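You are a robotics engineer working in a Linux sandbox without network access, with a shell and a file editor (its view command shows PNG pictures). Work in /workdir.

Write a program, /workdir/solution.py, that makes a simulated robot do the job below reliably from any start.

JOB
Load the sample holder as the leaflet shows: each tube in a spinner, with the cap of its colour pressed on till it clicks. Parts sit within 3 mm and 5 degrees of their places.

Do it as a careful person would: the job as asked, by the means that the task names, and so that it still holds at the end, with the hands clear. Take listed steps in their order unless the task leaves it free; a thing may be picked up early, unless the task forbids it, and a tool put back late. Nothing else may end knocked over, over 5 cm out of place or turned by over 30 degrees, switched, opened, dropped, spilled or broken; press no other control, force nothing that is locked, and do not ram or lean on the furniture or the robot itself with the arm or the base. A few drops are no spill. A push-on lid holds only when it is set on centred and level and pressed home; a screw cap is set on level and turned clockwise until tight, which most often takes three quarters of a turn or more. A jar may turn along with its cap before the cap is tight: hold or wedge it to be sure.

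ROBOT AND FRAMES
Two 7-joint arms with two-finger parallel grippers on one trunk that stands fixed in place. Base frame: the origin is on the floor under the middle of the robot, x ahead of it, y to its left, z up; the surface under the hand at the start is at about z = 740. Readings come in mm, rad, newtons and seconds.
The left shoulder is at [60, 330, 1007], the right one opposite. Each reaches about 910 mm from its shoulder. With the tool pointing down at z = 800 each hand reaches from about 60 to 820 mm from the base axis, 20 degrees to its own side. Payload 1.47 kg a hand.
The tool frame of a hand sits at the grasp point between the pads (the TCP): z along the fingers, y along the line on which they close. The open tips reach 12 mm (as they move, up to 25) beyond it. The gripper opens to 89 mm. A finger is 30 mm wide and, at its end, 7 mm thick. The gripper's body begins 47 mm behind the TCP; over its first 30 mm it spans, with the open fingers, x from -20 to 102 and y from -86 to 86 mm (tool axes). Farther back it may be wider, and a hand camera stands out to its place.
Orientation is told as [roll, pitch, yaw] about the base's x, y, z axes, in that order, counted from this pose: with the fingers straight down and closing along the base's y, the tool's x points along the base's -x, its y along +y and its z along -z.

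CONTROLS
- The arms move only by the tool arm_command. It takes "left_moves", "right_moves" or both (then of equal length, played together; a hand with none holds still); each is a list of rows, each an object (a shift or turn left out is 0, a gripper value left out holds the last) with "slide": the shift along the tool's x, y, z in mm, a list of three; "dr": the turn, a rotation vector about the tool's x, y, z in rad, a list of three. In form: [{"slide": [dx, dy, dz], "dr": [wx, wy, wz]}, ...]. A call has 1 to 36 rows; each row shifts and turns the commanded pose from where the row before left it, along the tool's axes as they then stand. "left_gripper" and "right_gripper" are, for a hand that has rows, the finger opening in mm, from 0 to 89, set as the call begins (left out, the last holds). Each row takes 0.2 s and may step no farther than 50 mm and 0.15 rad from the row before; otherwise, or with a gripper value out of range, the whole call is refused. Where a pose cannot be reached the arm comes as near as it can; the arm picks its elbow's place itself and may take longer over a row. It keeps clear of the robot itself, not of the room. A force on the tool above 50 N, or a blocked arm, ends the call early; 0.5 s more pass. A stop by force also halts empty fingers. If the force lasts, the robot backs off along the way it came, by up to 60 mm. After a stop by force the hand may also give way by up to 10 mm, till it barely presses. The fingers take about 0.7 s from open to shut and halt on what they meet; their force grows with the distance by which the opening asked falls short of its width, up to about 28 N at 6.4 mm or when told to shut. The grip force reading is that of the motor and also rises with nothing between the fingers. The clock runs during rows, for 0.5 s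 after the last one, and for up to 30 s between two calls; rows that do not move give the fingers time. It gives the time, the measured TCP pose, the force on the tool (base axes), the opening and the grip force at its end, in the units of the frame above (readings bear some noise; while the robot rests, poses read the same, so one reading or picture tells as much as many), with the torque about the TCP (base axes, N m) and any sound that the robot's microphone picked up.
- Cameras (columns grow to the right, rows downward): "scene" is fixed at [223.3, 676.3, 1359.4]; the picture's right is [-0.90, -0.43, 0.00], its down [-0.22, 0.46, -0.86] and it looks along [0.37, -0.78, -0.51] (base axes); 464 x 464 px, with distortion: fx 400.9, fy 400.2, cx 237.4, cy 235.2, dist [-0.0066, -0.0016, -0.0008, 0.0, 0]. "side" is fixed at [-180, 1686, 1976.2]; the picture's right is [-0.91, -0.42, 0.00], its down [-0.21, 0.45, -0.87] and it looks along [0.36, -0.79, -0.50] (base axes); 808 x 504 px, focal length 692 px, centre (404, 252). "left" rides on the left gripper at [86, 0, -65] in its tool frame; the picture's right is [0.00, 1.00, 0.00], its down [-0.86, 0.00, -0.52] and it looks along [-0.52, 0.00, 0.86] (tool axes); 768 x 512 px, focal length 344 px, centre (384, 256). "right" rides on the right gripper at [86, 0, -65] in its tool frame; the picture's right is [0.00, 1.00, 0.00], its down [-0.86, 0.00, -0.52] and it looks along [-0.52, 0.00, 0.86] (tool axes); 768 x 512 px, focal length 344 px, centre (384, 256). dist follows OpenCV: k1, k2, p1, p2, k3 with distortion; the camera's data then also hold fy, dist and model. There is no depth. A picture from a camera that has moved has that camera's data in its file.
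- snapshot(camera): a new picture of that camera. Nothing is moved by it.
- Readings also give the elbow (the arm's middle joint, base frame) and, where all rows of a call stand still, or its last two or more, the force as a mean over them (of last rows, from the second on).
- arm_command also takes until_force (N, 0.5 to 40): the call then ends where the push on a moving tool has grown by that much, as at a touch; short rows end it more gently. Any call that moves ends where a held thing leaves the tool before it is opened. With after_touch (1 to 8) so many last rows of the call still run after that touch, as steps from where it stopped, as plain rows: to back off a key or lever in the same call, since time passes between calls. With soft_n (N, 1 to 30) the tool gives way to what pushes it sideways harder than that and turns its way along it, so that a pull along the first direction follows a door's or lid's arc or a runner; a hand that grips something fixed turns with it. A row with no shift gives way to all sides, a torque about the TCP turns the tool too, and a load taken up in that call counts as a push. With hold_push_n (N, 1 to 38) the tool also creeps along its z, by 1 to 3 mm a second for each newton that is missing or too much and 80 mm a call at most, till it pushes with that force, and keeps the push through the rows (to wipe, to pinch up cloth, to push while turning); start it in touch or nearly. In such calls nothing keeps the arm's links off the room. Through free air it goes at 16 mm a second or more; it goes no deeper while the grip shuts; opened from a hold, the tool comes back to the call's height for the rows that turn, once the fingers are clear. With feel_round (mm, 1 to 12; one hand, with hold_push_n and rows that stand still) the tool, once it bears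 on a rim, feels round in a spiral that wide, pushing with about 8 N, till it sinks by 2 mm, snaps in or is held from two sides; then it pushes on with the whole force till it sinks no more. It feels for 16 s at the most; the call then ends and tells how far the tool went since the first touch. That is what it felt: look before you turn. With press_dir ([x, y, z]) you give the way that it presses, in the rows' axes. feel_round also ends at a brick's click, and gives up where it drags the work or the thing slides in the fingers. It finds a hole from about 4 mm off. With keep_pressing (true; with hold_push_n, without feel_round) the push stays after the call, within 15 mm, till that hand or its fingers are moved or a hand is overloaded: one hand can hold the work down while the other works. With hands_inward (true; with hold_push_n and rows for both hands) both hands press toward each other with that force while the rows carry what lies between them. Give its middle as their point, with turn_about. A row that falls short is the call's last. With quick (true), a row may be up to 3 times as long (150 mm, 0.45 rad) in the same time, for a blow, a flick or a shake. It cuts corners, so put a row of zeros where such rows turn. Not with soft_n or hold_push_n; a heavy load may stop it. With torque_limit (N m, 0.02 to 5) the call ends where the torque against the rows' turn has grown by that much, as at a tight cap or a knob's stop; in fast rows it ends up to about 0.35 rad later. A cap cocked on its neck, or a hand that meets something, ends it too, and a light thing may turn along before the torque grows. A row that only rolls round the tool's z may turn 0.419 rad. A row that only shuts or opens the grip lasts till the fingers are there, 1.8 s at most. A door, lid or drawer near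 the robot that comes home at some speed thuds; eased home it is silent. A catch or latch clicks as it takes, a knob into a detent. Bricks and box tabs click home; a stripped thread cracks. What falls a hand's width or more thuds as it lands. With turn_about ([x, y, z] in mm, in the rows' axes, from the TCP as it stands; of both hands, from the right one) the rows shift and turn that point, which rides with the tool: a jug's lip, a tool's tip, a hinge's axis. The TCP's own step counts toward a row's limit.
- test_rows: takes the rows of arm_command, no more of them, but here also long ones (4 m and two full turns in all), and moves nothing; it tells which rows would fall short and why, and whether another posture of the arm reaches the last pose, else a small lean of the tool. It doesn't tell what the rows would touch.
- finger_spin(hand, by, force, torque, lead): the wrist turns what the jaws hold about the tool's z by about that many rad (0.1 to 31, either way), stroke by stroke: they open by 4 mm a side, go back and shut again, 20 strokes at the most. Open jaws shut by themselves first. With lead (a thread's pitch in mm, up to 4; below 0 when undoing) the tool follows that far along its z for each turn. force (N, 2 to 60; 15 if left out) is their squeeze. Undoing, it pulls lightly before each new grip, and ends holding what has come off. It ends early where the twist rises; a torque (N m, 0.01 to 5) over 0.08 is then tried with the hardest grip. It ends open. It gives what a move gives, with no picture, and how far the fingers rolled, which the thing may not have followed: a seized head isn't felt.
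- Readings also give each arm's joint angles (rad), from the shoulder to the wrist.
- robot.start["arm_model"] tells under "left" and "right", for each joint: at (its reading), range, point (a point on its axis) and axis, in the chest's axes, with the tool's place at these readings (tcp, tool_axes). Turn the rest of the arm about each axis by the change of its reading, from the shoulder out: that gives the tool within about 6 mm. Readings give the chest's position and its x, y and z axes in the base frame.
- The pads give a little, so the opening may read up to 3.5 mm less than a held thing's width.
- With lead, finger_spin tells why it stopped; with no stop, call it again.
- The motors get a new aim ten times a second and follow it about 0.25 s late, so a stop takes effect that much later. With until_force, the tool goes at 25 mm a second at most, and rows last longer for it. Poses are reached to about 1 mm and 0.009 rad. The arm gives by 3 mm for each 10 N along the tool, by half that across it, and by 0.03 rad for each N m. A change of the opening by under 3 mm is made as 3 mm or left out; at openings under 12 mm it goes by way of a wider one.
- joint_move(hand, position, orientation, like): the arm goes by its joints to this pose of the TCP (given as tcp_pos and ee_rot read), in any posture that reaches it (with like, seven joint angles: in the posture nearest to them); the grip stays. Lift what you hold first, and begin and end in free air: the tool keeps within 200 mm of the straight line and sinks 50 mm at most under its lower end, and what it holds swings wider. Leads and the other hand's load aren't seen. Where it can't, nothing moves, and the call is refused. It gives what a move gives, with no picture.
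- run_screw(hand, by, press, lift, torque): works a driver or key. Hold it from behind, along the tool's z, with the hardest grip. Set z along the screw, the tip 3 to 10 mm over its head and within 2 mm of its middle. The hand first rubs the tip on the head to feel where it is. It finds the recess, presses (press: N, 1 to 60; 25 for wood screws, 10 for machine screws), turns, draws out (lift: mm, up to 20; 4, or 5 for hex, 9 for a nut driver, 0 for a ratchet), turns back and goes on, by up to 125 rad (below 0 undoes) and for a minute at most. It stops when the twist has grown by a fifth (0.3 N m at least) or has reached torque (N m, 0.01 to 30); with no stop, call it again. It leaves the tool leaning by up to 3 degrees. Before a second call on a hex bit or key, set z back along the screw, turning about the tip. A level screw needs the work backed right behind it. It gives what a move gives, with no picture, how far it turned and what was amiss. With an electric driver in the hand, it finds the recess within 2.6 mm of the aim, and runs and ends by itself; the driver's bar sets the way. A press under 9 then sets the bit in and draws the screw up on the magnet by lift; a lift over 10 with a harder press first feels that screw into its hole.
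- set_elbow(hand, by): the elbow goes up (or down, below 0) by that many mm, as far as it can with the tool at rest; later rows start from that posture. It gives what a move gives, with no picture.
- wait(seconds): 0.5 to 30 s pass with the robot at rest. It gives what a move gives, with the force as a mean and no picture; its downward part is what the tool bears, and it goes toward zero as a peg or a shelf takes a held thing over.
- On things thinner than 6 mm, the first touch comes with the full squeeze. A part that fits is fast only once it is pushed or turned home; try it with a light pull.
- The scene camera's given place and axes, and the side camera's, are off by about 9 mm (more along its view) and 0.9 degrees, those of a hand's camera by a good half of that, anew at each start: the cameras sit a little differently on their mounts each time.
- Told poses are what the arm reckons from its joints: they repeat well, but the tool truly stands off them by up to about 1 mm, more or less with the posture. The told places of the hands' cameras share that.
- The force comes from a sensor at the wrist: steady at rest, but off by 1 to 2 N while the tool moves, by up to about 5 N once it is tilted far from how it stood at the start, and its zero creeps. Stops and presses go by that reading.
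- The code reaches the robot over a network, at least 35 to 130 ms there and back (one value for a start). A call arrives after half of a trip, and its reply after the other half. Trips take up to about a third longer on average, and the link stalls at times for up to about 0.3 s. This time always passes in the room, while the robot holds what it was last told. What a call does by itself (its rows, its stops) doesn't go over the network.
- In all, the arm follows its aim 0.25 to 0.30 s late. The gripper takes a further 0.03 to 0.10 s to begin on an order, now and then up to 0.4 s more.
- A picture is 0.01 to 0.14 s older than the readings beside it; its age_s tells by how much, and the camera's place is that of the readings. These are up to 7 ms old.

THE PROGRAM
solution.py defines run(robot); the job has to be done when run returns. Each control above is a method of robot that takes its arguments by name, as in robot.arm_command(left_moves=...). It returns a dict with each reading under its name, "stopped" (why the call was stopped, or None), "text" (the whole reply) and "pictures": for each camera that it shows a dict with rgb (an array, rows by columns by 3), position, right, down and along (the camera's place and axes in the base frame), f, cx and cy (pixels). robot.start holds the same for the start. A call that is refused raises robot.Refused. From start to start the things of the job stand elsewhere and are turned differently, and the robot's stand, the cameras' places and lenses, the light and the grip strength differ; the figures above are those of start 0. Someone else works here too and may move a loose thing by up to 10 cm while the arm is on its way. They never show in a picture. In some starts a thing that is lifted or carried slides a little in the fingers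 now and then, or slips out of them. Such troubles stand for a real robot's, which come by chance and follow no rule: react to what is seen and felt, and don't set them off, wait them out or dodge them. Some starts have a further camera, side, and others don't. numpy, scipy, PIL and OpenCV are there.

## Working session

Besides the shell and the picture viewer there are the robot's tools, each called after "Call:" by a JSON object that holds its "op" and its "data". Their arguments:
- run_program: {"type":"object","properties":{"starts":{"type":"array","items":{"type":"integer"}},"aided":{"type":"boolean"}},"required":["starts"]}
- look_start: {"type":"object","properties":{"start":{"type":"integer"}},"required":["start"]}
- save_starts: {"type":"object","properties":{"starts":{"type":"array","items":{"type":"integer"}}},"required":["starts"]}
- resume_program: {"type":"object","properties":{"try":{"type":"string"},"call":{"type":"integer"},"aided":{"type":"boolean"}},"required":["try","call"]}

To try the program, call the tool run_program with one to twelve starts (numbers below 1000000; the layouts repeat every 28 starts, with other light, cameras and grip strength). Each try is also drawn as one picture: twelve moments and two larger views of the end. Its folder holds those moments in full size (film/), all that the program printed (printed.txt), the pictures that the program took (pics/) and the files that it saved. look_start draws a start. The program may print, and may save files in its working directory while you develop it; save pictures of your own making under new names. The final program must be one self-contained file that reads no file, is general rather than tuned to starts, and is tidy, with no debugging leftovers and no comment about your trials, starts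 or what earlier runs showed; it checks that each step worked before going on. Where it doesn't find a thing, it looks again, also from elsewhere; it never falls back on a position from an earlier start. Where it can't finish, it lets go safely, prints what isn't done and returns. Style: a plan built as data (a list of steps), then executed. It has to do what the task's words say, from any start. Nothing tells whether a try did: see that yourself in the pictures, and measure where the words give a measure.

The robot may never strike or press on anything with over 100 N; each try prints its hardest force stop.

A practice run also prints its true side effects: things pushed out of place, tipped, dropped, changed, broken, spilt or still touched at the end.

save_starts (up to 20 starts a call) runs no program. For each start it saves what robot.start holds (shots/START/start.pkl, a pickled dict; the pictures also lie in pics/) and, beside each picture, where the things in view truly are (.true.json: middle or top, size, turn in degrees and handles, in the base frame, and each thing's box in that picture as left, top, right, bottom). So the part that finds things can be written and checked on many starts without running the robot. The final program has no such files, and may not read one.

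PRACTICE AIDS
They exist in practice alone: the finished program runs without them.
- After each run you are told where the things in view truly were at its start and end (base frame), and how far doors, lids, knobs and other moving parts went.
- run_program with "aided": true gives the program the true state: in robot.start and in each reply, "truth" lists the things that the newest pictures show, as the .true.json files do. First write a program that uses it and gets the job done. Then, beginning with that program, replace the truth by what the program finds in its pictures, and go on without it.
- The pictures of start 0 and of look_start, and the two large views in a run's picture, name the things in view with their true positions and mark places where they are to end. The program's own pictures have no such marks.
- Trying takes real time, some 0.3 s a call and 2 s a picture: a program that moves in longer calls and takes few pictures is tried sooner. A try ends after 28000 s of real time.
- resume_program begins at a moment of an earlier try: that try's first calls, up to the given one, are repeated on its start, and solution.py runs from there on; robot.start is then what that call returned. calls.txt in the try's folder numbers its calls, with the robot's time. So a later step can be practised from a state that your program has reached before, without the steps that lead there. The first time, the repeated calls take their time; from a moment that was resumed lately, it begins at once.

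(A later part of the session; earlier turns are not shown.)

```bash
cd /workdir && cat src/00_head.py src/10_things.py src/20_picture.py
```

```text
"""Load the NMR sample holder as its leaflet shows: spinners first, then tubes, then caps.

Lengths are in mm and in the base frame unless a name or a comment says otherwise.
"""
import heapq
import itertools
from collections import Counter
from dataclasses import dataclass, field, replace
from functools import partial

import cv2
import numpy as np
from scipy.ndimage import gaussian_filter1d, map_coordinates
from scipy.spatial.transform import Rotation

HANDS = ("left", "right")
KINDS = ("spinner", "tube", "cap")      # in the order in which they are loaded
SLOTS = range(4)
COLOURS = ("red", "yellow", "green", "blue")
UP = np.array([0.0, 0.0, 1.0])
TABLE_HEIGHT = 740.0        # as told; the holder's rings give the measured height
TOOL_DOWN = np.diag([-1.0, 1.0, -1.0])


class Setback(Exception):
    """A step did not work out; the message says what was seen or felt."""


class Refusal(Setback):
    """The robot would not make a move, and nothing has moved."""


def unit(v):
    v = np.asarray(v, float)
    return v / np.maximum(np.linalg.norm(v, axis=-1, keepdims=True), 1e-9)


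def turn(rotvec):
    return Rotation.from_rotvec(rotvec).as_matrix()


def turn_between(start, end):
    """Rotation vector, in base axes, that takes the orientation start to end."""
    return Rotation.from_matrix(end @ np.swapaxes(start, -1, -2)).as_rotvec()


def tool_axes(yaw, pitch):
    """Tool orientation with level jaws (degrees); a negative pitch swings the camera under the hand."""
    yaw, pitch = np.broadcast_arrays(yaw, pitch)
    angles = np.stack([np.zeros(yaw.shape), pitch, yaw], -1)
    return Rotation.from_euler("xyz", angles, degrees=True).as_matrix() @ TOOL_DOWN


def pitch_of(rot):
    return np.degrees(np.arctan2(rot[..., 2, 0], -rot[..., 2, 2]))


def frame_along(axis):
    """Right-handed axes whose z is the given direction."""
    x = unit(np.cross([0.0, 1.0, 0.0] if abs(axis[1]) < 0.9 else UP, axis))
    return np.column_stack([x, np.cross(axis, x), axis])


def level_frame(yaw):
    return turn(yaw * UP)


@dataclass
class Solid:
    """A box, or a cylinder about its own z."""

    centre: np.ndarray
    axes: np.ndarray
    half: np.ndarray
    cylinder: bool = False

    def distance(self, points):
        """Signed distance of the points from the surface."""
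        local = np.abs((points - self.centre) @ self.axes)
        if self.cylinder:
            excess = np.stack([np.hypot(local[..., 0], local[..., 1]), local[..., 2]], -1) - self.half[1:]
        else:
            excess = local - self.half
        return np.linalg.norm(np.maximum(excess, 0), axis=-1) + np.minimum(excess.max(-1), 0)

    def entry(self, eye, points):
        """Where the ray from the eye to each point enters, as a share of the way; inf for a miss."""
        start, way = (eye - self.centre) @ self.axes, (points - eye) @ self.axes + 1e-9
        bounds = np.stack([(-self.half - start) / way, (self.half - start) / way])
        near, far = bounds.min(0).max(-1), bounds.max(0).min(-1)
        if self.cylinder:
            length = (way[..., :2] ** 2).sum(-1)
            middle = -(way[..., :2] @ start[:2]) / length
            spread = middle ** 2 - (start[:2] @ start[:2] - self.half[0] ** 2) / length
            root = np.sqrt(np.maximum(spread, 0))
            near, far = np.maximum(near, middle - root), np.minimum(far, middle + root)
        return np.where((near < far) & (near > 0), near, np.inf)


@dataclass
class Fixture:
    """Something that stands level on the table: the holder, a plate or the leaflet."""

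    origin: np.ndarray
    axes: np.ndarray

    def at(self, local):
        return self.origin + np.asarray(local, float) @ self.axes.T

    def box(self, low, high):
        low, high = np.array(low, float), np.array(high, float)
        return Solid(self.at((low + high) / 2), self.axes, (high - low) / 2)

    def post(self, x, y, radius, height):
        return Solid(self.at([x, y, height / 2]), self.axes, np.array([radius, radius, height / 2]), True)


ROW = np.array([78.0, 26.0, -26.0, -78.0])      # slots 1 to 4, and the sockets of both plates
PLATE_HEIGHT = 12.0
RING_RADIUS, RING_HEIGHT = 14.0, 74.0
BOARD_HALF, RACK_HALF = (60.0, 105.0), (40.0, 105.0)
SOCKET_OFFSET, SOCKET_DEPTH = 32.0, 40.0        # on the board, and in the rack
LEAFLET_WIDTH, LEAFLET_LENGTH, LEAFLET_LEAN = 420.0, 328.0, np.radians(36)

# Sections along each part's axis: radius, from, to, and whether it has the part's colour.
SECTIONS = {
    "spinner": ((8.4, 2.2, 26, True), (12.6, 26, 44.4, True), (12.6, 44.4, 50, False), (12.5, 50, 54.5, True)),
    "tube": ((3.5, 2, 85, True), (5.1, 117.9, 118, False), (5.1, 118, 151.3, True), (5.1, 151.3, 151.4, False)),
    "cap": ((7.45, 0.5, 14.6, True),),
}
BODIES = {"spinner": ((8.5, 0, 25), (12.5, 25, 55)), "tube": ((5.0, 0, 178),), "cap": ((7.5, 0, 15),)}
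MARK_HEIGHT = {"spinner": 35.0, "tube": 135.0, "cap": 7.5}     # the middle of its boldest colour
# Height of each part's foot over the table: home in the holder, and just above what takes it.
HOME_HEIGHT = {"spinner": 49.0, "tube": 12.0, "cap": 178.5}
MOUTH_HEIGHT = {"spinner": 74.0, "tube": 104.0, "cap": 190.0}
LOOK_HEIGHT = 25.0          # over the mouth, where the held part waits while the camera looks


@dataclass(eq=False)
class Part:
    """A spinner, tube or cap; its axis runs from the foot to the end that belongs on top."""

    kind: str
    colour: str
    foot: np.ndarray
    axis: np.ndarray

    def __str__(self):
        return "spinner" if self.kind == "spinner" else f"{self.colour} {self.kind}"

    @property
    def length(self):
        return BODIES[self.kind][-1][2]

    @property
    def radius(self):
        return BODIES[self.kind][-1][0]

    @property
    def middle(self):
        return self.at(self.length / 2)

    @property
    def tilt(self):
        return np.degrees(np.arccos(np.clip(self.axis[2], -1, 1)))

    def at(self, height):
        return self.foot + np.multiply.outer(height, self.axis)

    def moved(self, shift, rot=np.eye(3), pivot=np.zeros(3)):
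        return replace(self, foot=pivot + rot @ (self.foot - pivot) + shift, axis=rot @ self.axis)

    def solids(self, sections=None):
        axes = frame_along(self.axis)
        return [Solid(self.at((low + high) / 2), axes, np.array([radius, radius, (high - low) / 2]), True)
                for radius, low, high, *_ in sections or BODIES[self.kind]]

    def shows_colour(self, eye, points):
        """Whether the ray to each point first meets a coloured section."""
        sections = SECTIONS[self.kind]
        entries = np.array([solid.entry(eye, points) for solid in self.solids(sections)])
        return np.isfinite(entries.min(0)) & np.array([s[3] for s in sections])[entries.argmin(0)]

    def outline(self, eye):
        """Points on the border of the part's colour as seen from the eye, with outward normals."""
        axes = frame_along(self.axis)
        x, y, _ = (eye - self.foot) @ axes
        points, tangents = [], []
        for radius, low, high, coloured in SECTIONS[self.kind]:
            if not coloured:
                continue
            angles = np.linspace(0, 2 * np.pi, int(3 * radius), endpoint=False)
            spokes = np.column_stack([np.cos(angles), np.sin(angles), 0 * angles]) @ axes.T
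            for height in (low, high):
                points.append(self.at(height) + radius * spokes)
                tangents.append(np.cross(self.axis, spokes))
            heights = np.linspace(low + 1.5, high - 1.5, int(min(12, (high - low) / 2)))
            swing = np.arccos(min(1, radius / max(np.hypot(x, y), 1e-6)))
            for angle in np.arctan2(y, x) + np.array([-swing, swing]):
                points.append(self.at(heights) + radius * axes @ [np.cos(angle), np.sin(angle), 0])
                tangents.append(np.tile(self.axis, (len(heights), 1)))
        points = np.vstack(points)
        normals = unit(np.cross(np.vstack(tangents), points - eye))
        ahead, behind = self.shows_colour(eye, points + np.multiply.outer([0.3, -0.3], normals))
        normals[ahead] *= -1
        return points[ahead != behind], normals[ahead != behind]

    def core(self):
        """Points well inside the coloured sections."""
        axes = frame_along(self.axis)
        spokes = np.array([[0, 0, 0], [1, 0, 0], [0, 1, 0], [-1, 0, 0], [0, -1, 0]]) @ axes.T
        return np.vstack([(self.at(np.linspace(low + 3, high - 3, 4))[:, None] + 0.6 * radius * spokes).reshape(-1, 3)
                          for radius, low, high, coloured in SECTIONS[self.kind] if coloured and high - low > 6])


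def finger_tip(gap):
    """How far the finger tips reach beyond the TCP at this opening."""
    return 12 + np.sqrt(55 ** 2 - (35.47 - (88.8 - gap) / 2) ** 2) - 42.04


def finger_spheres(gap):
    """Rows x, y, z, radius in the tool frame that fill both fingers and their links."""
    tip, half = finger_tip(gap), gap / 2
    rows = [(x, half + 3.5, tip - back, 3.5) for x in np.linspace(-11.5, 11.5, 5) for back in np.arange(3.5, 40, 6)]
    rows += [(x, half + 10.5, tip - back, 3.5) for x in (-5.5, 0, 5.5) for back in np.arange(11.5, 40, 6)]
    joint = np.array([0, half + 8, tip - 46, 11])
    knuckle = np.array([0, 50 + 0.32 * gap, tip - 64 - 0.12 * gap, 11])
    for start, end in ((joint, knuckle), (knuckle, [0, 38, -90, 13]), (joint, [0, 13, -62, 15])):
        rows += list(np.linspace(start, end, 5))
    rows = np.array(rows)
    return np.vstack([rows, rows * [1, -1, 1, 1]])


PALM_SPHERES = np.array(
    [(x, y, z, 21) for z, xs in ((-66, (-2, 14)), (-90, (-8, 15)), (-115, (-14, 17)), (-140, (-18, 18)))
     for x in xs for y in (-33, -11, 11, 33)]
    + [(0, 0, -165, 43), (0, 0, -195, 46), (-42, 0, -94, 21), (-42, 0, -106, 21)]
    + [(96, 0, -80, 22), (76, 0, -94, 11), (62, 0, -103, 11), (48, 0, -112, 11)], float)


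# Logarithms of red / green and blue / green, with the room's grey at zero.
HUES = {"tan": (0.18, -0.32), "yellow": (0.22, -1.2), "orange": (0.65, -1.1),
        "red": (1.1, -0.1), "green": (-0.73, -0.6), "blue": (-0.42, 0.62)}
# Mixes of red, green and blue that are zero on anything grey and high on the colour.
CONTRASTS = {"tan": (0.7, 0.3, -1.0), "yellow": (0.6, 0.4, -1.0), "red": (1.0, -0.5, -0.5),
             "green": (-0.6, 1.0, -0.4), "blue": (-0.6, -0.4, 1.0)}
SHADED_RIM = 0.3        # pixels by which shading draws the border of a colour inward


class Picture:
    """A picture of a hand camera, with the corrections for that camera's mount and colour cast."""

    def __init__(self, shot, hand, tcp, tool, gap):
        self.hand, self.tcp, self.tool, self.gap = hand, tcp, tool, gap
        self.rgb = np.asarray(shot["rgb"], np.float32)[..., :3]
        self.focal = float(shot["f"])
        self.centre = np.array([shot["cx"], shot["cy"]], float) - 0.5
        self.told_eye = np.array(shot["position"], float)
        self.told_axes = Rotation.from_matrix(np.column_stack([shot["right"], shot["down"], shot["along"]])).as_matrix()
        self.correct(np.zeros(6), np.ones(3))

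    def correct(self, mount, gains):
        """Applies the mount's shift and turn (in the camera's axes) and the gains of the three colours."""
        self.eye = self.told_eye + self.told_axes @ mount[:3]
        self.axes = self.told_axes @ turn(mount[3:])
        self.gains = gains
        self.layers = {}

    def project(self, points):
        local = (points - self.eye) @ self.axes
        return self.centre + self.focal * local[..., :2] / np.maximum(local[..., 2:], 1e-3)

    def layer(self, name):
        """One value a pixel: "light", "clear" of the hand, "is <colour>", or the contrast of a colour."""
        if name not in self.layers:
            if name == "light":
                image = self.rgb.mean(2)
            elif name == "clear":
                image = self.clear_of_hand()
            elif name == "hue":
                image = self.hues()
            elif name.startswith("is "):
                image = self.layer("hue") == list(HUES).index(name[3:])
            else:
                image = self.rgb @ (self.gains * CONTRASTS[name]).astype(np.float32)
            self.layers[name] = image.astype(np.float32)
        return self.layers[name]

    def clear_of_hand(self):
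        mask = np.ones(self.rgb.shape[:2], np.uint8)
        spheres = finger_spheres(self.gap)
        centres = self.tcp + spheres[:, :3] @ self.tool.T
        margins = np.where(np.abs(spheres[:, 1]) > self.gap / 2 + 5, 3.0, 0.8)
        sizes = self.focal * (spheres[:, 3] + margins) / ((centres - self.eye) @ self.axes[:, 2])
        for pixel, size in zip(self.project(centres), sizes):
            if 0 < size < 400:
                cv2.circle(mask, (round(pixel[0]), round(pixel[1])), round(size), 0, -1)
        return mask

    def hues(self):
        """Index into HUES of each pixel's colour, or -1 for a grey one."""
        red, green, blue = np.moveaxis(np.log(cv2.GaussianBlur(self.rgb, (0, 0), 0.8) * self.gains + 6), 2, 0)
        chroma = np.stack([red - green, blue - green], -1)
        strength = np.linalg.norm(chroma, axis=-1)
        hue = (chroma @ unit(list(HUES.values())).T).argmax(-1)
        warm = hue < 3
        hue[warm] = np.where(strength < 0.58, 0, np.where(chroma[..., 0] < 0.36 * strength, 1, 2))[warm]
        return np.where(strength > np.where(warm, 0.24, 0.33), hue, -1)

    def sample(self, name, points):
        """The layer's value at each point in space; zero outside the picture."""
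        pixels = self.project(points)
        return map_coordinates(self.layer(name), [pixels[..., 1], pixels[..., 0]], order=1)

    def sees(self, points, screens=()):
        """Which points are in the picture, hidden neither by the fingers nor by one of the solids."""
        seen = self.sample("clear", points) > 0.99
        for solid in screens:
            seen &= solid.entry(self.eye, points) > 1
        return seen

    def across(self, points, tangents, outward):
        """The normals of an edge as this camera sees it."""
        normals = unit(np.cross(self.eye - points, tangents))
        return normals * np.sign((normals * outward).sum(1, keepdims=True))

    def edge_offsets(self, name, points, normals, reach, sign=1):
        """How far along each normal the layer falls most steeply, and by how much a pixel."""
        scale = np.linalg.norm(points - self.eye, axis=1) / self.focal
        span = np.ceil(reach / np.median(scale)) + 3
        steps = np.arange(-span, span + 0.1, 0.5)
        probes = points[:, None] + (scale[:, None] * steps)[..., None] * normals[:, None]
        slope = -2 * sign * gaussian_filter1d(self.sample(name, probes), 1.6, axis=1, order=1, mode="nearest")
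        best = (slope * (1 - 0.5 * (steps / span) ** 2))[:, 3:-3].argmax(1) + 3
        before, peak, after = (slope[np.arange(len(points)), best + k] for k in (-1, 0, 1))
        nudge = np.clip(0.5 * (after - before) / np.maximum(2 * peak - before - after, 1e-6), -1, 1)
        pixels = self.project(probes[:, [0, -1]])
        inside = ((pixels > 0) & (pixels < np.array(self.rgb.shape[1::-1]) - 1)).all((1, 2))
        return (steps[best] + 0.5 * nudge) * scale, peak * inside


def robust_step(rates, offsets, weights, scale, pull, spread):
    """Least squares that discounts offsets far beyond the scale, drawn toward pull within spread."""
    step = np.zeros(rates.shape[1])
    for width in scale * np.array([4, 2, 1, 1, 1]):
        weighted = rates.T * weights / (1 + ((offsets - rates @ step) / width) ** 2)
        step = np.linalg.solve(weighted @ rates + np.diag(spread ** -2.0), weighted @ offsets + pull / spread ** 2)
    return step


def motion_rates(points, normals, pivot, axes=np.eye(3)):
    """How a shift and a turn about the pivot, in the given axes, move each point along its normal."""
    return np.hstack([normals @ axes, np.cross(points - pivot, normals) @ axes])


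def fit_part(part, pictures, spread, screens=(), axes=np.eye(3), pivot=None, reach=5.0):
    """Moves the part onto its colour's edges. Returns it and the share of its outline that lies on them.

    spread tells how far it may be off: three shifts and three turns (degrees) in the given axes.
    """
    spread = np.concatenate([spread[:3], np.radians(spread[3:])])
    pivot = part.middle if pivot is None else pivot
    total, match = np.zeros(6), 0.0
    for width in (reach, 0.6 * reach, 1.5, 1.0):
        rates, offsets, found = [], [], []
        for picture in pictures:
            points, normals = part.outline(picture.eye)
            seen = picture.sees(points - 1.5 * normals, screens)
            if seen.sum() < 6:
                continue
            points, normals = points[seen], normals[seen]
            offset, slope = picture.edge_offsets(part.colour, points, normals, width)
            rates.append(motion_rates(points, normals, pivot, axes))
            offsets.append(offset + SHADED_RIM * np.linalg.norm(points - picture.eye, axis=1) / picture.focal)
            found.append(slope > max(1.5, 0.2 * np.percentile(slope, 80)))
        if not rates:
            return part, 0.0
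        rates, offsets, found = np.vstack(rates), np.concatenate(offsets), np.concatenate(found)
        step = robust_step(rates, offsets, 2.0 * found, max(0.4, width / 4), -total, spread)
        total += step
        part = part.moved(axes @ step[:3], turn(axes @ step[3:]), pivot)
        pivot = pivot + axes @ step[:3]
        match = np.mean(found * np.exp(-0.5 * ((offsets - rates @ step) / 0.7) ** 2))
    return part, match


def colour_votes(colour, points, pictures, screens=()):
    """For each point, how many pictures show the colour there, and how many see the point at all."""
    votes, views = np.zeros((2,) + points.shape[:-1])
    for picture in pictures:
        seen = picture.sees(points, screens)
        votes += seen * picture.sample("is " + colour, points)
        views += seen
    return votes, views


def colour_share(part, pictures, screens=()):
    """The share of the part's visible inside at which the pictures show its colour."""
    votes, views = colour_votes(part.colour, part.core(), pictures, screens)
    return votes.sum() / max(views.sum(), 1)
```

```bash
cd /workdir && cat src/22_calib.py src/24_find.py src/26_scene.py src/28_watch.py
```

```text
def table_grid(height, step, low=(300, -520), high=(940, 420)):
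    x, y = np.meshgrid(np.arange(low[0], high[0], step), np.arange(low[1], high[1], step), indexing="ij")
    return np.stack([x, y, np.broadcast_to(height, x.shape)], -1).astype(float)


def ring_row(picture, table):
    """The middles of the holder's four rings, from slot 1 on, if this picture shows them all."""
    step = 1.5
    grid = table_grid(table + RING_HEIGHT, step)
    light = np.log(picture.sample("light", grid) + 10)
    radius = step * np.hypot(*np.mgrid[-14:15, -14:15])
    hole, ring, around = (cv2.filter2D(light, -1, zone / zone.sum())
                          for zone in (radius < 6, abs(radius - 11.5) < 2, abs(radius - 18.5) < 2))
    score = (ring - np.maximum(hole, around)) * picture.sees(grid)
    peaks = (score == cv2.dilate(score, np.ones((21, 21)))) & (score > 0.25)
    spots = grid[peaks][np.argsort(-score[peaks])[:7]]
    for row in itertools.combinations(spots[np.argsort(-spots[:, 1])], 4):
        gaps = np.diff(row, axis=0)
        if np.abs(gaps - gaps.mean(0)).max() < 4 and 42 < np.linalg.norm(gaps.mean(0)) < 62:
            return np.array(row)
    return None


def ring_marks(picture, holder, reach):
    """Points on the rings' outer edges, their normals, the offsets seen, and which were seen."""
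    angles = np.tile(np.linspace(0, 2 * np.pi, 16, endpoint=False), 4)
    spokes = np.column_stack([np.cos(angles), np.sin(angles), 0 * angles])
    points = holder.at([(0, y, RING_HEIGHT) for y in np.repeat(ROW, 16)]) + RING_RADIUS * spokes
    normals = picture.across(points, np.cross(UP, spokes), spokes)
    offsets, slopes = picture.edge_offsets("light", points, normals, reach)
    return points, normals, offsets, (slopes > 6) & picture.sees(points + 3 * normals)


def finger_marks(picture, reach):
    """The same for the far edges and the ends of the two finger pads."""
    tip, rows = finger_tip(picture.gap), []
    for y in (-picture.gap / 2, picture.gap / 2):
        rows += [(-15, y, tip - back, 0, 0, 1, -1, 0, 0) for back in np.linspace(7, 33, 10)]
        rows += [(x, y, tip, 1, 0, 0, 0, 0, 1) for x in np.linspace(-9, 9, 10)]
    points, tangents, outward = (columns @ picture.tool.T for columns in np.hsplit(np.array(rows), 3))
    points += picture.tcp
    normals = picture.across(points, tangents, outward)
    offsets, slopes = picture.edge_offsets("light", points, normals, reach, sign=-1)
    dark_inside = picture.sample("light", points + (offsets[:, None] - 1.5) * normals) < 55
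    return points, normals, offsets, (slopes > 5) & dark_inside


def calibrate(pictures, table):
    """Finds the holder and, from its rings and the fingers' edges, how each hand camera is mounted."""
    rows = {picture: row for picture in pictures if (row := ring_row(picture, table)) is not None}
    if len(rows) < 2:
        raise Setback("the holder's rings are not in view")
    row = np.median(list(rows.values()), axis=0)
    along = row[0] - row[3]
    holder = Fixture(row.mean(0) - RING_HEIGHT * UP, level_frame(np.arctan2(-along[0], along[1])))
    mounts = np.zeros((2, 6))
    spread = np.array(2 * [6, 6, 6, 0.015, 0.015, 0.015] + [50, 50, 50, 1])
    aims = {picture: (row - picture.eye) @ picture.axes for picture, row in rows.items()}
    for reach in (14, 8, 4, 2.5, 1.5, 1.5):
        rates, offsets, weights = [], [], []
        for picture in pictures:
            marks = [(*finger_marks(picture, reach), 0.3, False)]
            if reach < 5:
                marks.append((*ring_marks(picture, holder, reach), 0.25, True))
            elif picture in aims:
                points = np.tile(holder.at([(0, y, RING_HEIGHT) for y in ROW]), (2, 1))
                sights = np.tile(aims[picture] @ picture.axes.T, (2, 1))
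                normals = unit(np.cross(sights, np.repeat(picture.axes.T[:2], 4, 0)))
                marks.append((points, normals, ((picture.eye - points) * normals).sum(1), np.ones(8), 1.0, True))
            for points, normals, offset, seen, weight, on_holder in marks:
                block = np.zeros((len(points), 16))
                first = 6 * HANDS.index(picture.hand)
                block[:, first:first + 6] = -motion_rates(points, normals, picture.eye, picture.axes)
                block[:, 12:] = on_holder * motion_rates(points, normals, holder.origin)[:, [0, 1, 2, 5]]
                rates.append(block)
                offsets.append(offset)
                weights.append(weight * seen)
        pull = np.concatenate([-mounts.ravel(), [0, 0, table - holder.origin[2], 0]])
        spread[14] = 0.15 if reach < 3 and abs(pull[14]) < 5 else 50
        step = robust_step(np.vstack(rates), np.concatenate(offsets), np.concatenate(weights), reach / 3, pull, spread)
        mounts += step[:12].reshape(2, 6)
        holder = Fixture(holder.origin + step[12:15], level_frame(step[15]) @ holder.axes)
        for picture in pictures:
            picture.correct(mounts[HANDS.index(picture.hand)], picture.gains)
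    return dict(zip(HANDS, mounts)), holder


def colour_gains(pictures):
    """Gains that make the room, which fills most of these pictures, a neutral grey."""
    pixels = np.vstack([picture.rgb[::4, ::4].reshape(-1, 3) for picture in pictures]) + 1
    pixels = pixels[pixels[:, 1] > 50]
    return 1 / np.median(pixels / pixels[:, 1:2], axis=0)


def light_map(pictures, grid):
    """Brightness of a plane as most pictures show it; the table is about one."""
    layers = np.ma.array([picture.sample("light", grid) / np.median(picture.layer("light")) for picture in pictures],
                         mask=[~picture.sees(grid) for picture in pictures])
    return np.ma.median(layers, axis=0).filled(1.0)


def match_outline(pictures, table, height, pattern, yaws):
    """The place and turn at which a pattern of bright (+1) and dark (-1) zones fits best, or None."""
    grid = table_grid(table + height, 2)
    bright = np.clip((light_map(pictures, grid) - 1.05) / 0.3, 0, 1).astype(np.float32)
    offsets = 2.0 * np.moveaxis(np.mgrid[-118:119, -118:119], 0, -1)

    def best_place(yaw):
        zones = pattern(*np.moveaxis(offsets @ level_frame(yaw)[:2, :2], -1, 0))
        score = cv2.filter2D(bright, -1, zones / zones[zones > 0].sum(), borderType=cv2.BORDER_REPLICATE)
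        return score.max(), yaw, tuple(grid.reshape(-1, 3)[score.argmax()])

    _, rough, _ = max(map(best_place, np.radians(yaws)))
    score, yaw, place = max(map(best_place, rough + np.radians(np.arange(-2, 2.1, 0.5))))
    return Fixture(np.array(place) - height * UP, level_frame(yaw)) if score > 0.45 else None


def find_plate(pictures, table, half):
    """A white plate; its y runs along the sockets, and those of the board lie on its +x side."""
    def border(x, y):
        outside = np.maximum(np.abs(x) - half[0], np.abs(y) - half[1])
        return np.clip(-outside / 2, -1, 1) * (np.abs(outside) < 7)

    plate = match_outline(pictures, table, PLATE_HEIGHT, border, np.arange(0, 180, 4))
    if plate is None:
        return None
    sides = np.repeat([(1, 0, 0), (0, 1, 0), (-1, 0, 0), (0, -1, 0)], 12, 0)
    rim = (sides + np.cross(UP, sides) * np.tile(np.linspace(-0.9, 0.9, 12), 4)[:, None]) * (*half, 0)
    for reach in (5.0, 2.5):
        points, outward = plate.at(rim + PLATE_HEIGHT * UP), sides @ plate.axes.T
        marks = []
        for picture in pictures:
            normals = picture.across(points, np.cross(UP, outward), outward)
            offsets, slopes = picture.edge_offsets("light", points, normals, reach)
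            sharp = picture.sees(points) & (slopes > 5) & ((unit(picture.eye - points) * outward).sum(1) < 0.05)
            marks.append((motion_rates(points, normals, plate.origin)[:, [0, 1, 5]], offsets, 1.0 * sharp))
        x, y, yaw = robust_step(*map(np.concatenate, zip(*marks)), 1.0, np.zeros(3), np.array([3, 3, 0.03]))
        plate = Fixture(plate.origin + [x, y, 0], level_frame(yaw) @ plate.axes)
    bores = plate.at([[(x, y, 34) for y in ROW] for x in (-SOCKET_OFFSET, SOCKET_OFFSET)])
    if np.diff(light_map(pictures, bores).mean(1))[0] > 0:
        plate.axes = plate.axes @ level_frame(np.pi)
    return plate


def find_leaflet(pictures, table):
    """The leaflet, by the middle of its foot; its x points away from the reader."""
    def foot(x, y):
        beyond = np.abs(y) - LEAFLET_WIDTH / 2
        ends = (x > 0) & (x < 8) & (beyond > 0) & (beyond < 20)
        return np.clip(x / 2, -1, 1) * (np.abs(x) < 8) * (beyond < 0) - ends

    return match_outline(pictures, table, 1.0, foot, np.arange(-45, 46, 3))


def read_leaflet(pictures, leaflet):
    """The colours for slots 1 to 4: the row of dots on the dark holder that is drawn from above."""
    across, up = np.meshgrid(np.arange(LEAFLET_WIDTH / 2, -LEAFLET_WIDTH / 2, -1), np.arange(LEAFLET_LENGTH))
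    sheet = leaflet.at(np.stack([up * np.sin(LEAFLET_LEAN), across, up * np.cos(LEAFLET_LEAN)], -1))
    rim = (abs(np.hypot(*np.mgrid[-14:15, -14:15]) - 11) < 2).astype(float)
    readings = []
    for picture in pictures:
        dark = picture.sees(sheet) & (picture.sample("light", sheet) < 0.8 * np.median(picture.layer("light")))
        framed = cv2.filter2D(dark.astype(float), -1, rim / rim.sum()) > 0.8
        dots = [cv2.GaussianBlur(picture.sample("is " + colour, sheet), (0, 0), 2) * framed for colour in COLOURS]
        rows, columns = np.transpose([np.unravel_index(dot.argmax(), dot.shape) for dot in dots])
        gaps = np.diff(np.sort(columns))
        if min(dot.max() for dot in dots) > 0.2 and np.ptp(rows) < 8 and np.ptp(gaps) < 6 and gaps.min() > 12:
            readings.append(tuple(COLOURS[i] for i in np.argsort(columns)))
    return max(readings, key=readings.count, default=None)


def find_wall(pictures, table):
    """The y of the shadowed seam in which a wall meets the table on the right, or None."""
    grid = table_grid(table, 2, (380, -760), (760, -400))
    profile = gaussian_filter1d(np.median(light_map(pictures, grid), axis=0), 1.5)
    depth = np.minimum(profile[:-30], profile[30:]) - profile[15:-15]
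    return grid[0, 15 + depth.argmax(), 1] if depth.max() > 0.04 else None


def opening_shade(cap, pictures, screens):
    """How dark the middle of the foot end and of the top end look; nan for an end that is not seen."""
    shades = []
    for end, outward in ((cap.foot, -cap.axis), (cap.at(cap.length), cap.axis)):
        ratios, weights = [], []
        for picture in pictures:
            facing = unit(picture.eye - end) @ outward
            if facing > 0.4 and picture.sees((end + 0.5 * outward)[None], screens)[0]:
                inside = picture.sample(cap.colour, end[None])[0]
                rim = picture.sample(cap.colour, picture_border(cap, picture))
                ratios.append(inside / max(np.percentile(rim, 75), 1))
                weights.append(facing ** 2 / np.linalg.norm(picture.eye - end) ** 2)
        shades.append(np.average(ratios, weights=weights) if ratios else np.nan)
    return shades


def picture_border(part, picture):
    points, normals = part.outline(picture.eye)
    return points - 1.8 * normals


def resting_poses(kind, colour, seed, floor, standing):
    """The ways in which a part may rest on the floor's height with its colour at the seed."""
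    base = np.append(seed[:2], floor)
    upright = Part(kind, colour, base, UP)
    if standing:
        return [upright]
    count = {"spinner": 24, "tube": 120, "cap": 12}[kind]
    axes = [level_frame(angle)[:, 0] for angle in np.linspace(0, 2 * np.pi, count, endpoint=False)]
    poses = [Part(kind, colour, base + upright.radius * UP - MARK_HEIGHT[kind] * axis, axis) for axis in axes]
    if kind == "cap":
        return poses[:count // 2]
    return poses + [Part(kind, colour, upright.at(upright.length), -UP)] * (kind == "spinner")


def settle(part, pictures, screens, reach=5.0):
    """Fits a part that rests on something level, so that its height and lean are nearly known."""
    lying = abs(part.axis[2]) < 0.7
    lean = 0.6 if part.kind == "tube" and not lying else 1.0
    return fit_part(part, pictures, [6, 6, 0.25, lean, lean, 20 if lying else 1], screens, reach=reach)


def find_parts(kind, colour, pictures, floors, screens, sockets=()):
    """All parts of this kind and colour that rest in a socket or on one of the floors (grids of points), best first."""
    guesses = [Part(kind, colour, socket, UP) for socket in sockets]
    for floor, standing in itertools.product(floors, (True, False)):
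        grid = floor + (MARK_HEIGHT[kind] if standing else BODIES[kind][-1][0]) * UP
        likely = colour_votes(colour, grid, pictures)[0] > 1.5
        votes, views = colour_votes(colour, grid[likely], pictures, screens)
        hull = np.zeros(likely.shape)
        hull[likely] = (votes > 1.5) & (votes > 0.6 * views)
        hull = cv2.GaussianBlur(hull, (0, 0), 3.5 if kind == "spinner" else 2.5)
        peaks = (hull == cv2.dilate(hull, np.ones((7, 7)))) & (hull > 0.3)
        for seed in floor[peaks][np.argsort(-hull[peaks])[:10]]:
            poses = resting_poses(kind, colour, seed, seed[2], standing)
            votes, views = colour_votes(colour, np.array([pose.core() for pose in poses]), pictures, screens)
            shares = (votes / np.maximum(views, 1)).mean(1) if not standing else votes.sum(1) / (views.sum(1) + 1)
            guesses += [poses[index] for index in np.argsort(-shares)[:6 if kind == "cap" else 3] if shares[index] > 0.45]
    fits = [settle(guess, pictures, screens) for guess in guesses]
    found = [(match * colour_share(part, pictures, screens), part) for part, match in fits]
    parts = []
    for score, part in sorted(found, key=lambda entry: -entry[0]):
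        if score > 0.17 and all(solid.distance(part.core()).min() > 0 for other in parts for solid in other.solids()):
            parts.append(part)
    return parts


@dataclass
class Scene:
    """What is known of the work place."""

    table: float
    holder: Fixture
    leaflet: Fixture = None
    board: Fixture = None
    rack: Fixture = None
    wall: float = None
    order: tuple = None
    loose: list = field(default_factory=list)
    loaded: dict = field(default_factory=dict)      # (kind, slot) -> part

    def platforms(self):
        """The low plates on which a part may stand."""
        plates = ((self.holder, (40, 120)), (self.board, BOARD_HALF), (self.rack, RACK_HALF))
        return [plate.box([-x, -y, 0], [x, y, PLATE_HEIGHT]) for plate, (x, y) in plates if plate]

    def fixtures(self):
        holder = self.holder
        solids = self.platforms() + [holder.box([-25, -115, 65], [23, 115, RING_HEIGHT - 1])]
        solids += [holder.box([-20, y - 5, 0], [20, y + 5, 66]) for y in (-110, 110)]
        if self.board:
            solids += [self.board.post(SOCKET_OFFSET, y, 12.5, 34) for y in ROW]
            solids += [self.board.post(-SOCKET_OFFSET - 1, y, 3, 17) for y in ROW]
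        if self.rack:
            solids += [self.rack.post(0, y, 8.5, 52) for y in ROW]
        if self.leaflet:
            sheet = Fixture(self.leaflet.origin, self.leaflet.axes @ turn([0, LEAFLET_LEAN, 0]))
            solids.append(sheet.box([0, -LEAFLET_WIDTH / 2, 0], [150, LEAFLET_WIDTH / 2, LEAFLET_LENGTH]))
        return solids

    def solids(self, without=(), loose=True):
        """The fixtures and the parts."""
        parts = list(self.loaded.values()) + loose * self.loose
        return self.fixtures() + [solid for part in parts if part not in without for solid in part.solids()]

    def floors(self):
        """Grids of the points on which a loose part may rest: the table with its plates, and the holder's top."""
        low = table_grid(self.table, 2, (230, -560), (930, 400))
        for plate in self.platforms():
            low[..., 2][plate.distance(low + UP) < 0] = self.table + PLATE_HEIGHT
        return low, self.holder.at(table_grid(RING_HEIGHT - 1, 2, (-30, -120), (30, 120)))

    def empty_slots(self, kind):
        return [slot for slot in SLOTS if (kind, slot) not in self.loaded]

    def slot_for(self, part):
        return self.empty_slots("spinner")[0] if part.kind == "spinner" else self.order.index(part.colour)

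    def home(self, kind, slot):
        """The part as it should sit in the end."""
        colour = "tan" if kind == "spinner" else self.order[slot]
        return Part(kind, colour, self.holder.at([0, ROW[slot], HOME_HEIGHT[kind]]), UP)


def pad_frame(part, picture):
    """Axes ahead, across the jaws and up, and the point at which the pads hold the part."""
    across = picture.tool[:, 1]
    ahead = unit(np.cross(across, UP))
    pads = picture.tcp + (finger_tip(picture.gap) - 12) * picture.tool[:, 2]
    return (np.column_stack([ahead, across, np.cross(ahead, across)]),
            part.at(np.clip((pads - part.foot) @ part.axis, 0, part.length)))


def gripped_part(part, picture, screens):
    """Fits a part that has just been gripped and still rests where it was."""
    axes, pivot = pad_frame(part, picture)
    centring = -((pivot - picture.tcp) @ axes[:, 1]) * axes[:, 1]
    swivel = 0.2 if abs(part.axis[2]) > 0.7 else 3
    if part.tilt < 3 and part.kind != "tube":
        part = replace(part, axis=UP)
    return fit_part(part.moved(centring), [picture], [2, 0.15, 0.2, 0.2, 0.15, swivel], screens, axes, pivot + centring, reach=3)


def held_part(part, picture):
    """Fits a carried part, which may have slid or swung in the plane of the pads."""
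    axes, pivot = pad_frame(part, picture)
    firm, match = fit_part(part, [picture], [0.2, 0.15, 0.2, 0.2, 0.1, 0.1], (), axes, pivot, reach=3)
    swings = (0,) if part.kind == "cap" else (0, -3, 3, -7, 7, -13, 13)     # a cap's outline does not tell its lean
    guesses = [part.moved(-slide * UP, turn(np.radians(swing) * axes[:, 1]), pivot)
               for slide in (0, 4, 8, 13) for swing in swings]
    spread = [1, 0.15, 3, 0.2, 2 if len(swings) > 1 else 0.1, 0.1]
    slid = max((fit_part(guess, [picture], spread, (), axes, pivot) for guess in guesses), key=lambda fit: fit[1])
    return slid if slid[1] > match + 0.1 else (firm, match)


def seated_part(scene, kind, slot, pictures):
    """The part in this slot, however far it has gone down and however it leans, or None."""
    home, screens = scene.home(kind, slot), scene.solids()
    pivot, spread = scene.holder.at([0, ROW[slot], RING_HEIGHT]), [0.7, 0.7, 4, 2, 2, 1]
    if kind == "cap":
        tube = scene.loaded["tube", slot]
        home = replace(home, foot=tube.at(HOME_HEIGHT["cap"] - HOME_HEIGHT["tube"]), axis=tube.axis)
        pivot, spread = home.middle, [1.5, 1.5, 4, 1, 1, 1]
    rises = np.arange(0, MOUTH_HEIGHT[kind] - HOME_HEIGHT[kind], 3)
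    likeliest = max((home.moved(rise * UP) for rise in rises), key=lambda part: colour_share(part, pictures, screens))
    fits = [fit_part(guess, pictures, spread, screens, pivot=pivot) for guess in (home, likeliest)]
    part, match = max(fits, key=lambda fit: fit[1])
    return part if match > 0.25 and colour_share(part, pictures, screens) > 0.25 else None


def ring_middle(picture, holder, slot, screens):
    """The middle of this slot's ring as one close picture shows it."""
    for reach in (3.0, 1.5):
        points, normals, offsets, seen = ring_marks(picture, holder, reach)
        weights = (seen & picture.sees(points, screens)) * np.where(np.arange(len(points)) // 16 == slot, 2.0, 0.3)
        shift = robust_step(normals[:, :2], offsets, weights, 0.4, np.zeros(2), np.full(2, 1.5))
        holder = replace(holder, origin=holder.origin + np.append(shift, 0))
    return holder.at([0, ROW[slot], RING_HEIGHT])


def right_way_up(cap, pictures, screens):
    """The cap with its foot at the end that looks dark, which is the open one."""
    foot, top = np.nan_to_num(opening_shade(cap, pictures, screens), nan=0.85)
    return cap if top >= foot else replace(cap, foot=cap.at(cap.length), axis=-cap.axis)


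def has_gone(part, picture, screens):
    """Whether the picture has a good view of the part's place and does not show it there."""
    votes, views = colour_votes(part.colour, part.core(), [picture], screens)
    return views.mean() > 0.7 and votes.sum() < 0.1 * views.sum()


def read_parts(scene, pictures):
    """Fills the scene with the parts that sit in the holder and those that lie about."""
    scene.loaded, scene.loose = {}, []
    for slot, kind in itertools.product(SLOTS, KINDS):
        if kind == "spinner" or (KINDS[KINDS.index(kind) - 1], slot) in scene.loaded:
            if part := seated_part(scene, kind, slot, pictures):
                scene.loaded[kind, slot] = part
    floors = scene.floors()
    for kind in ("tube", "spinner", "cap"):
        wanted = Counter(scene.home(kind, slot).colour for slot in scene.empty_slots(kind))
        for colour, count in wanted.items():
            screens = scene.solids()
            sockets = [scene.rack.at([0, y, PLATE_HEIGHT]) for y in ROW] if kind == "tube" and scene.rack else []
            for part in find_parts(kind, colour, pictures, floors, screens, sockets)[:count]:
                scene.loose.append(right_way_up(part, pictures, screens) if kind == "cap" else part)
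```

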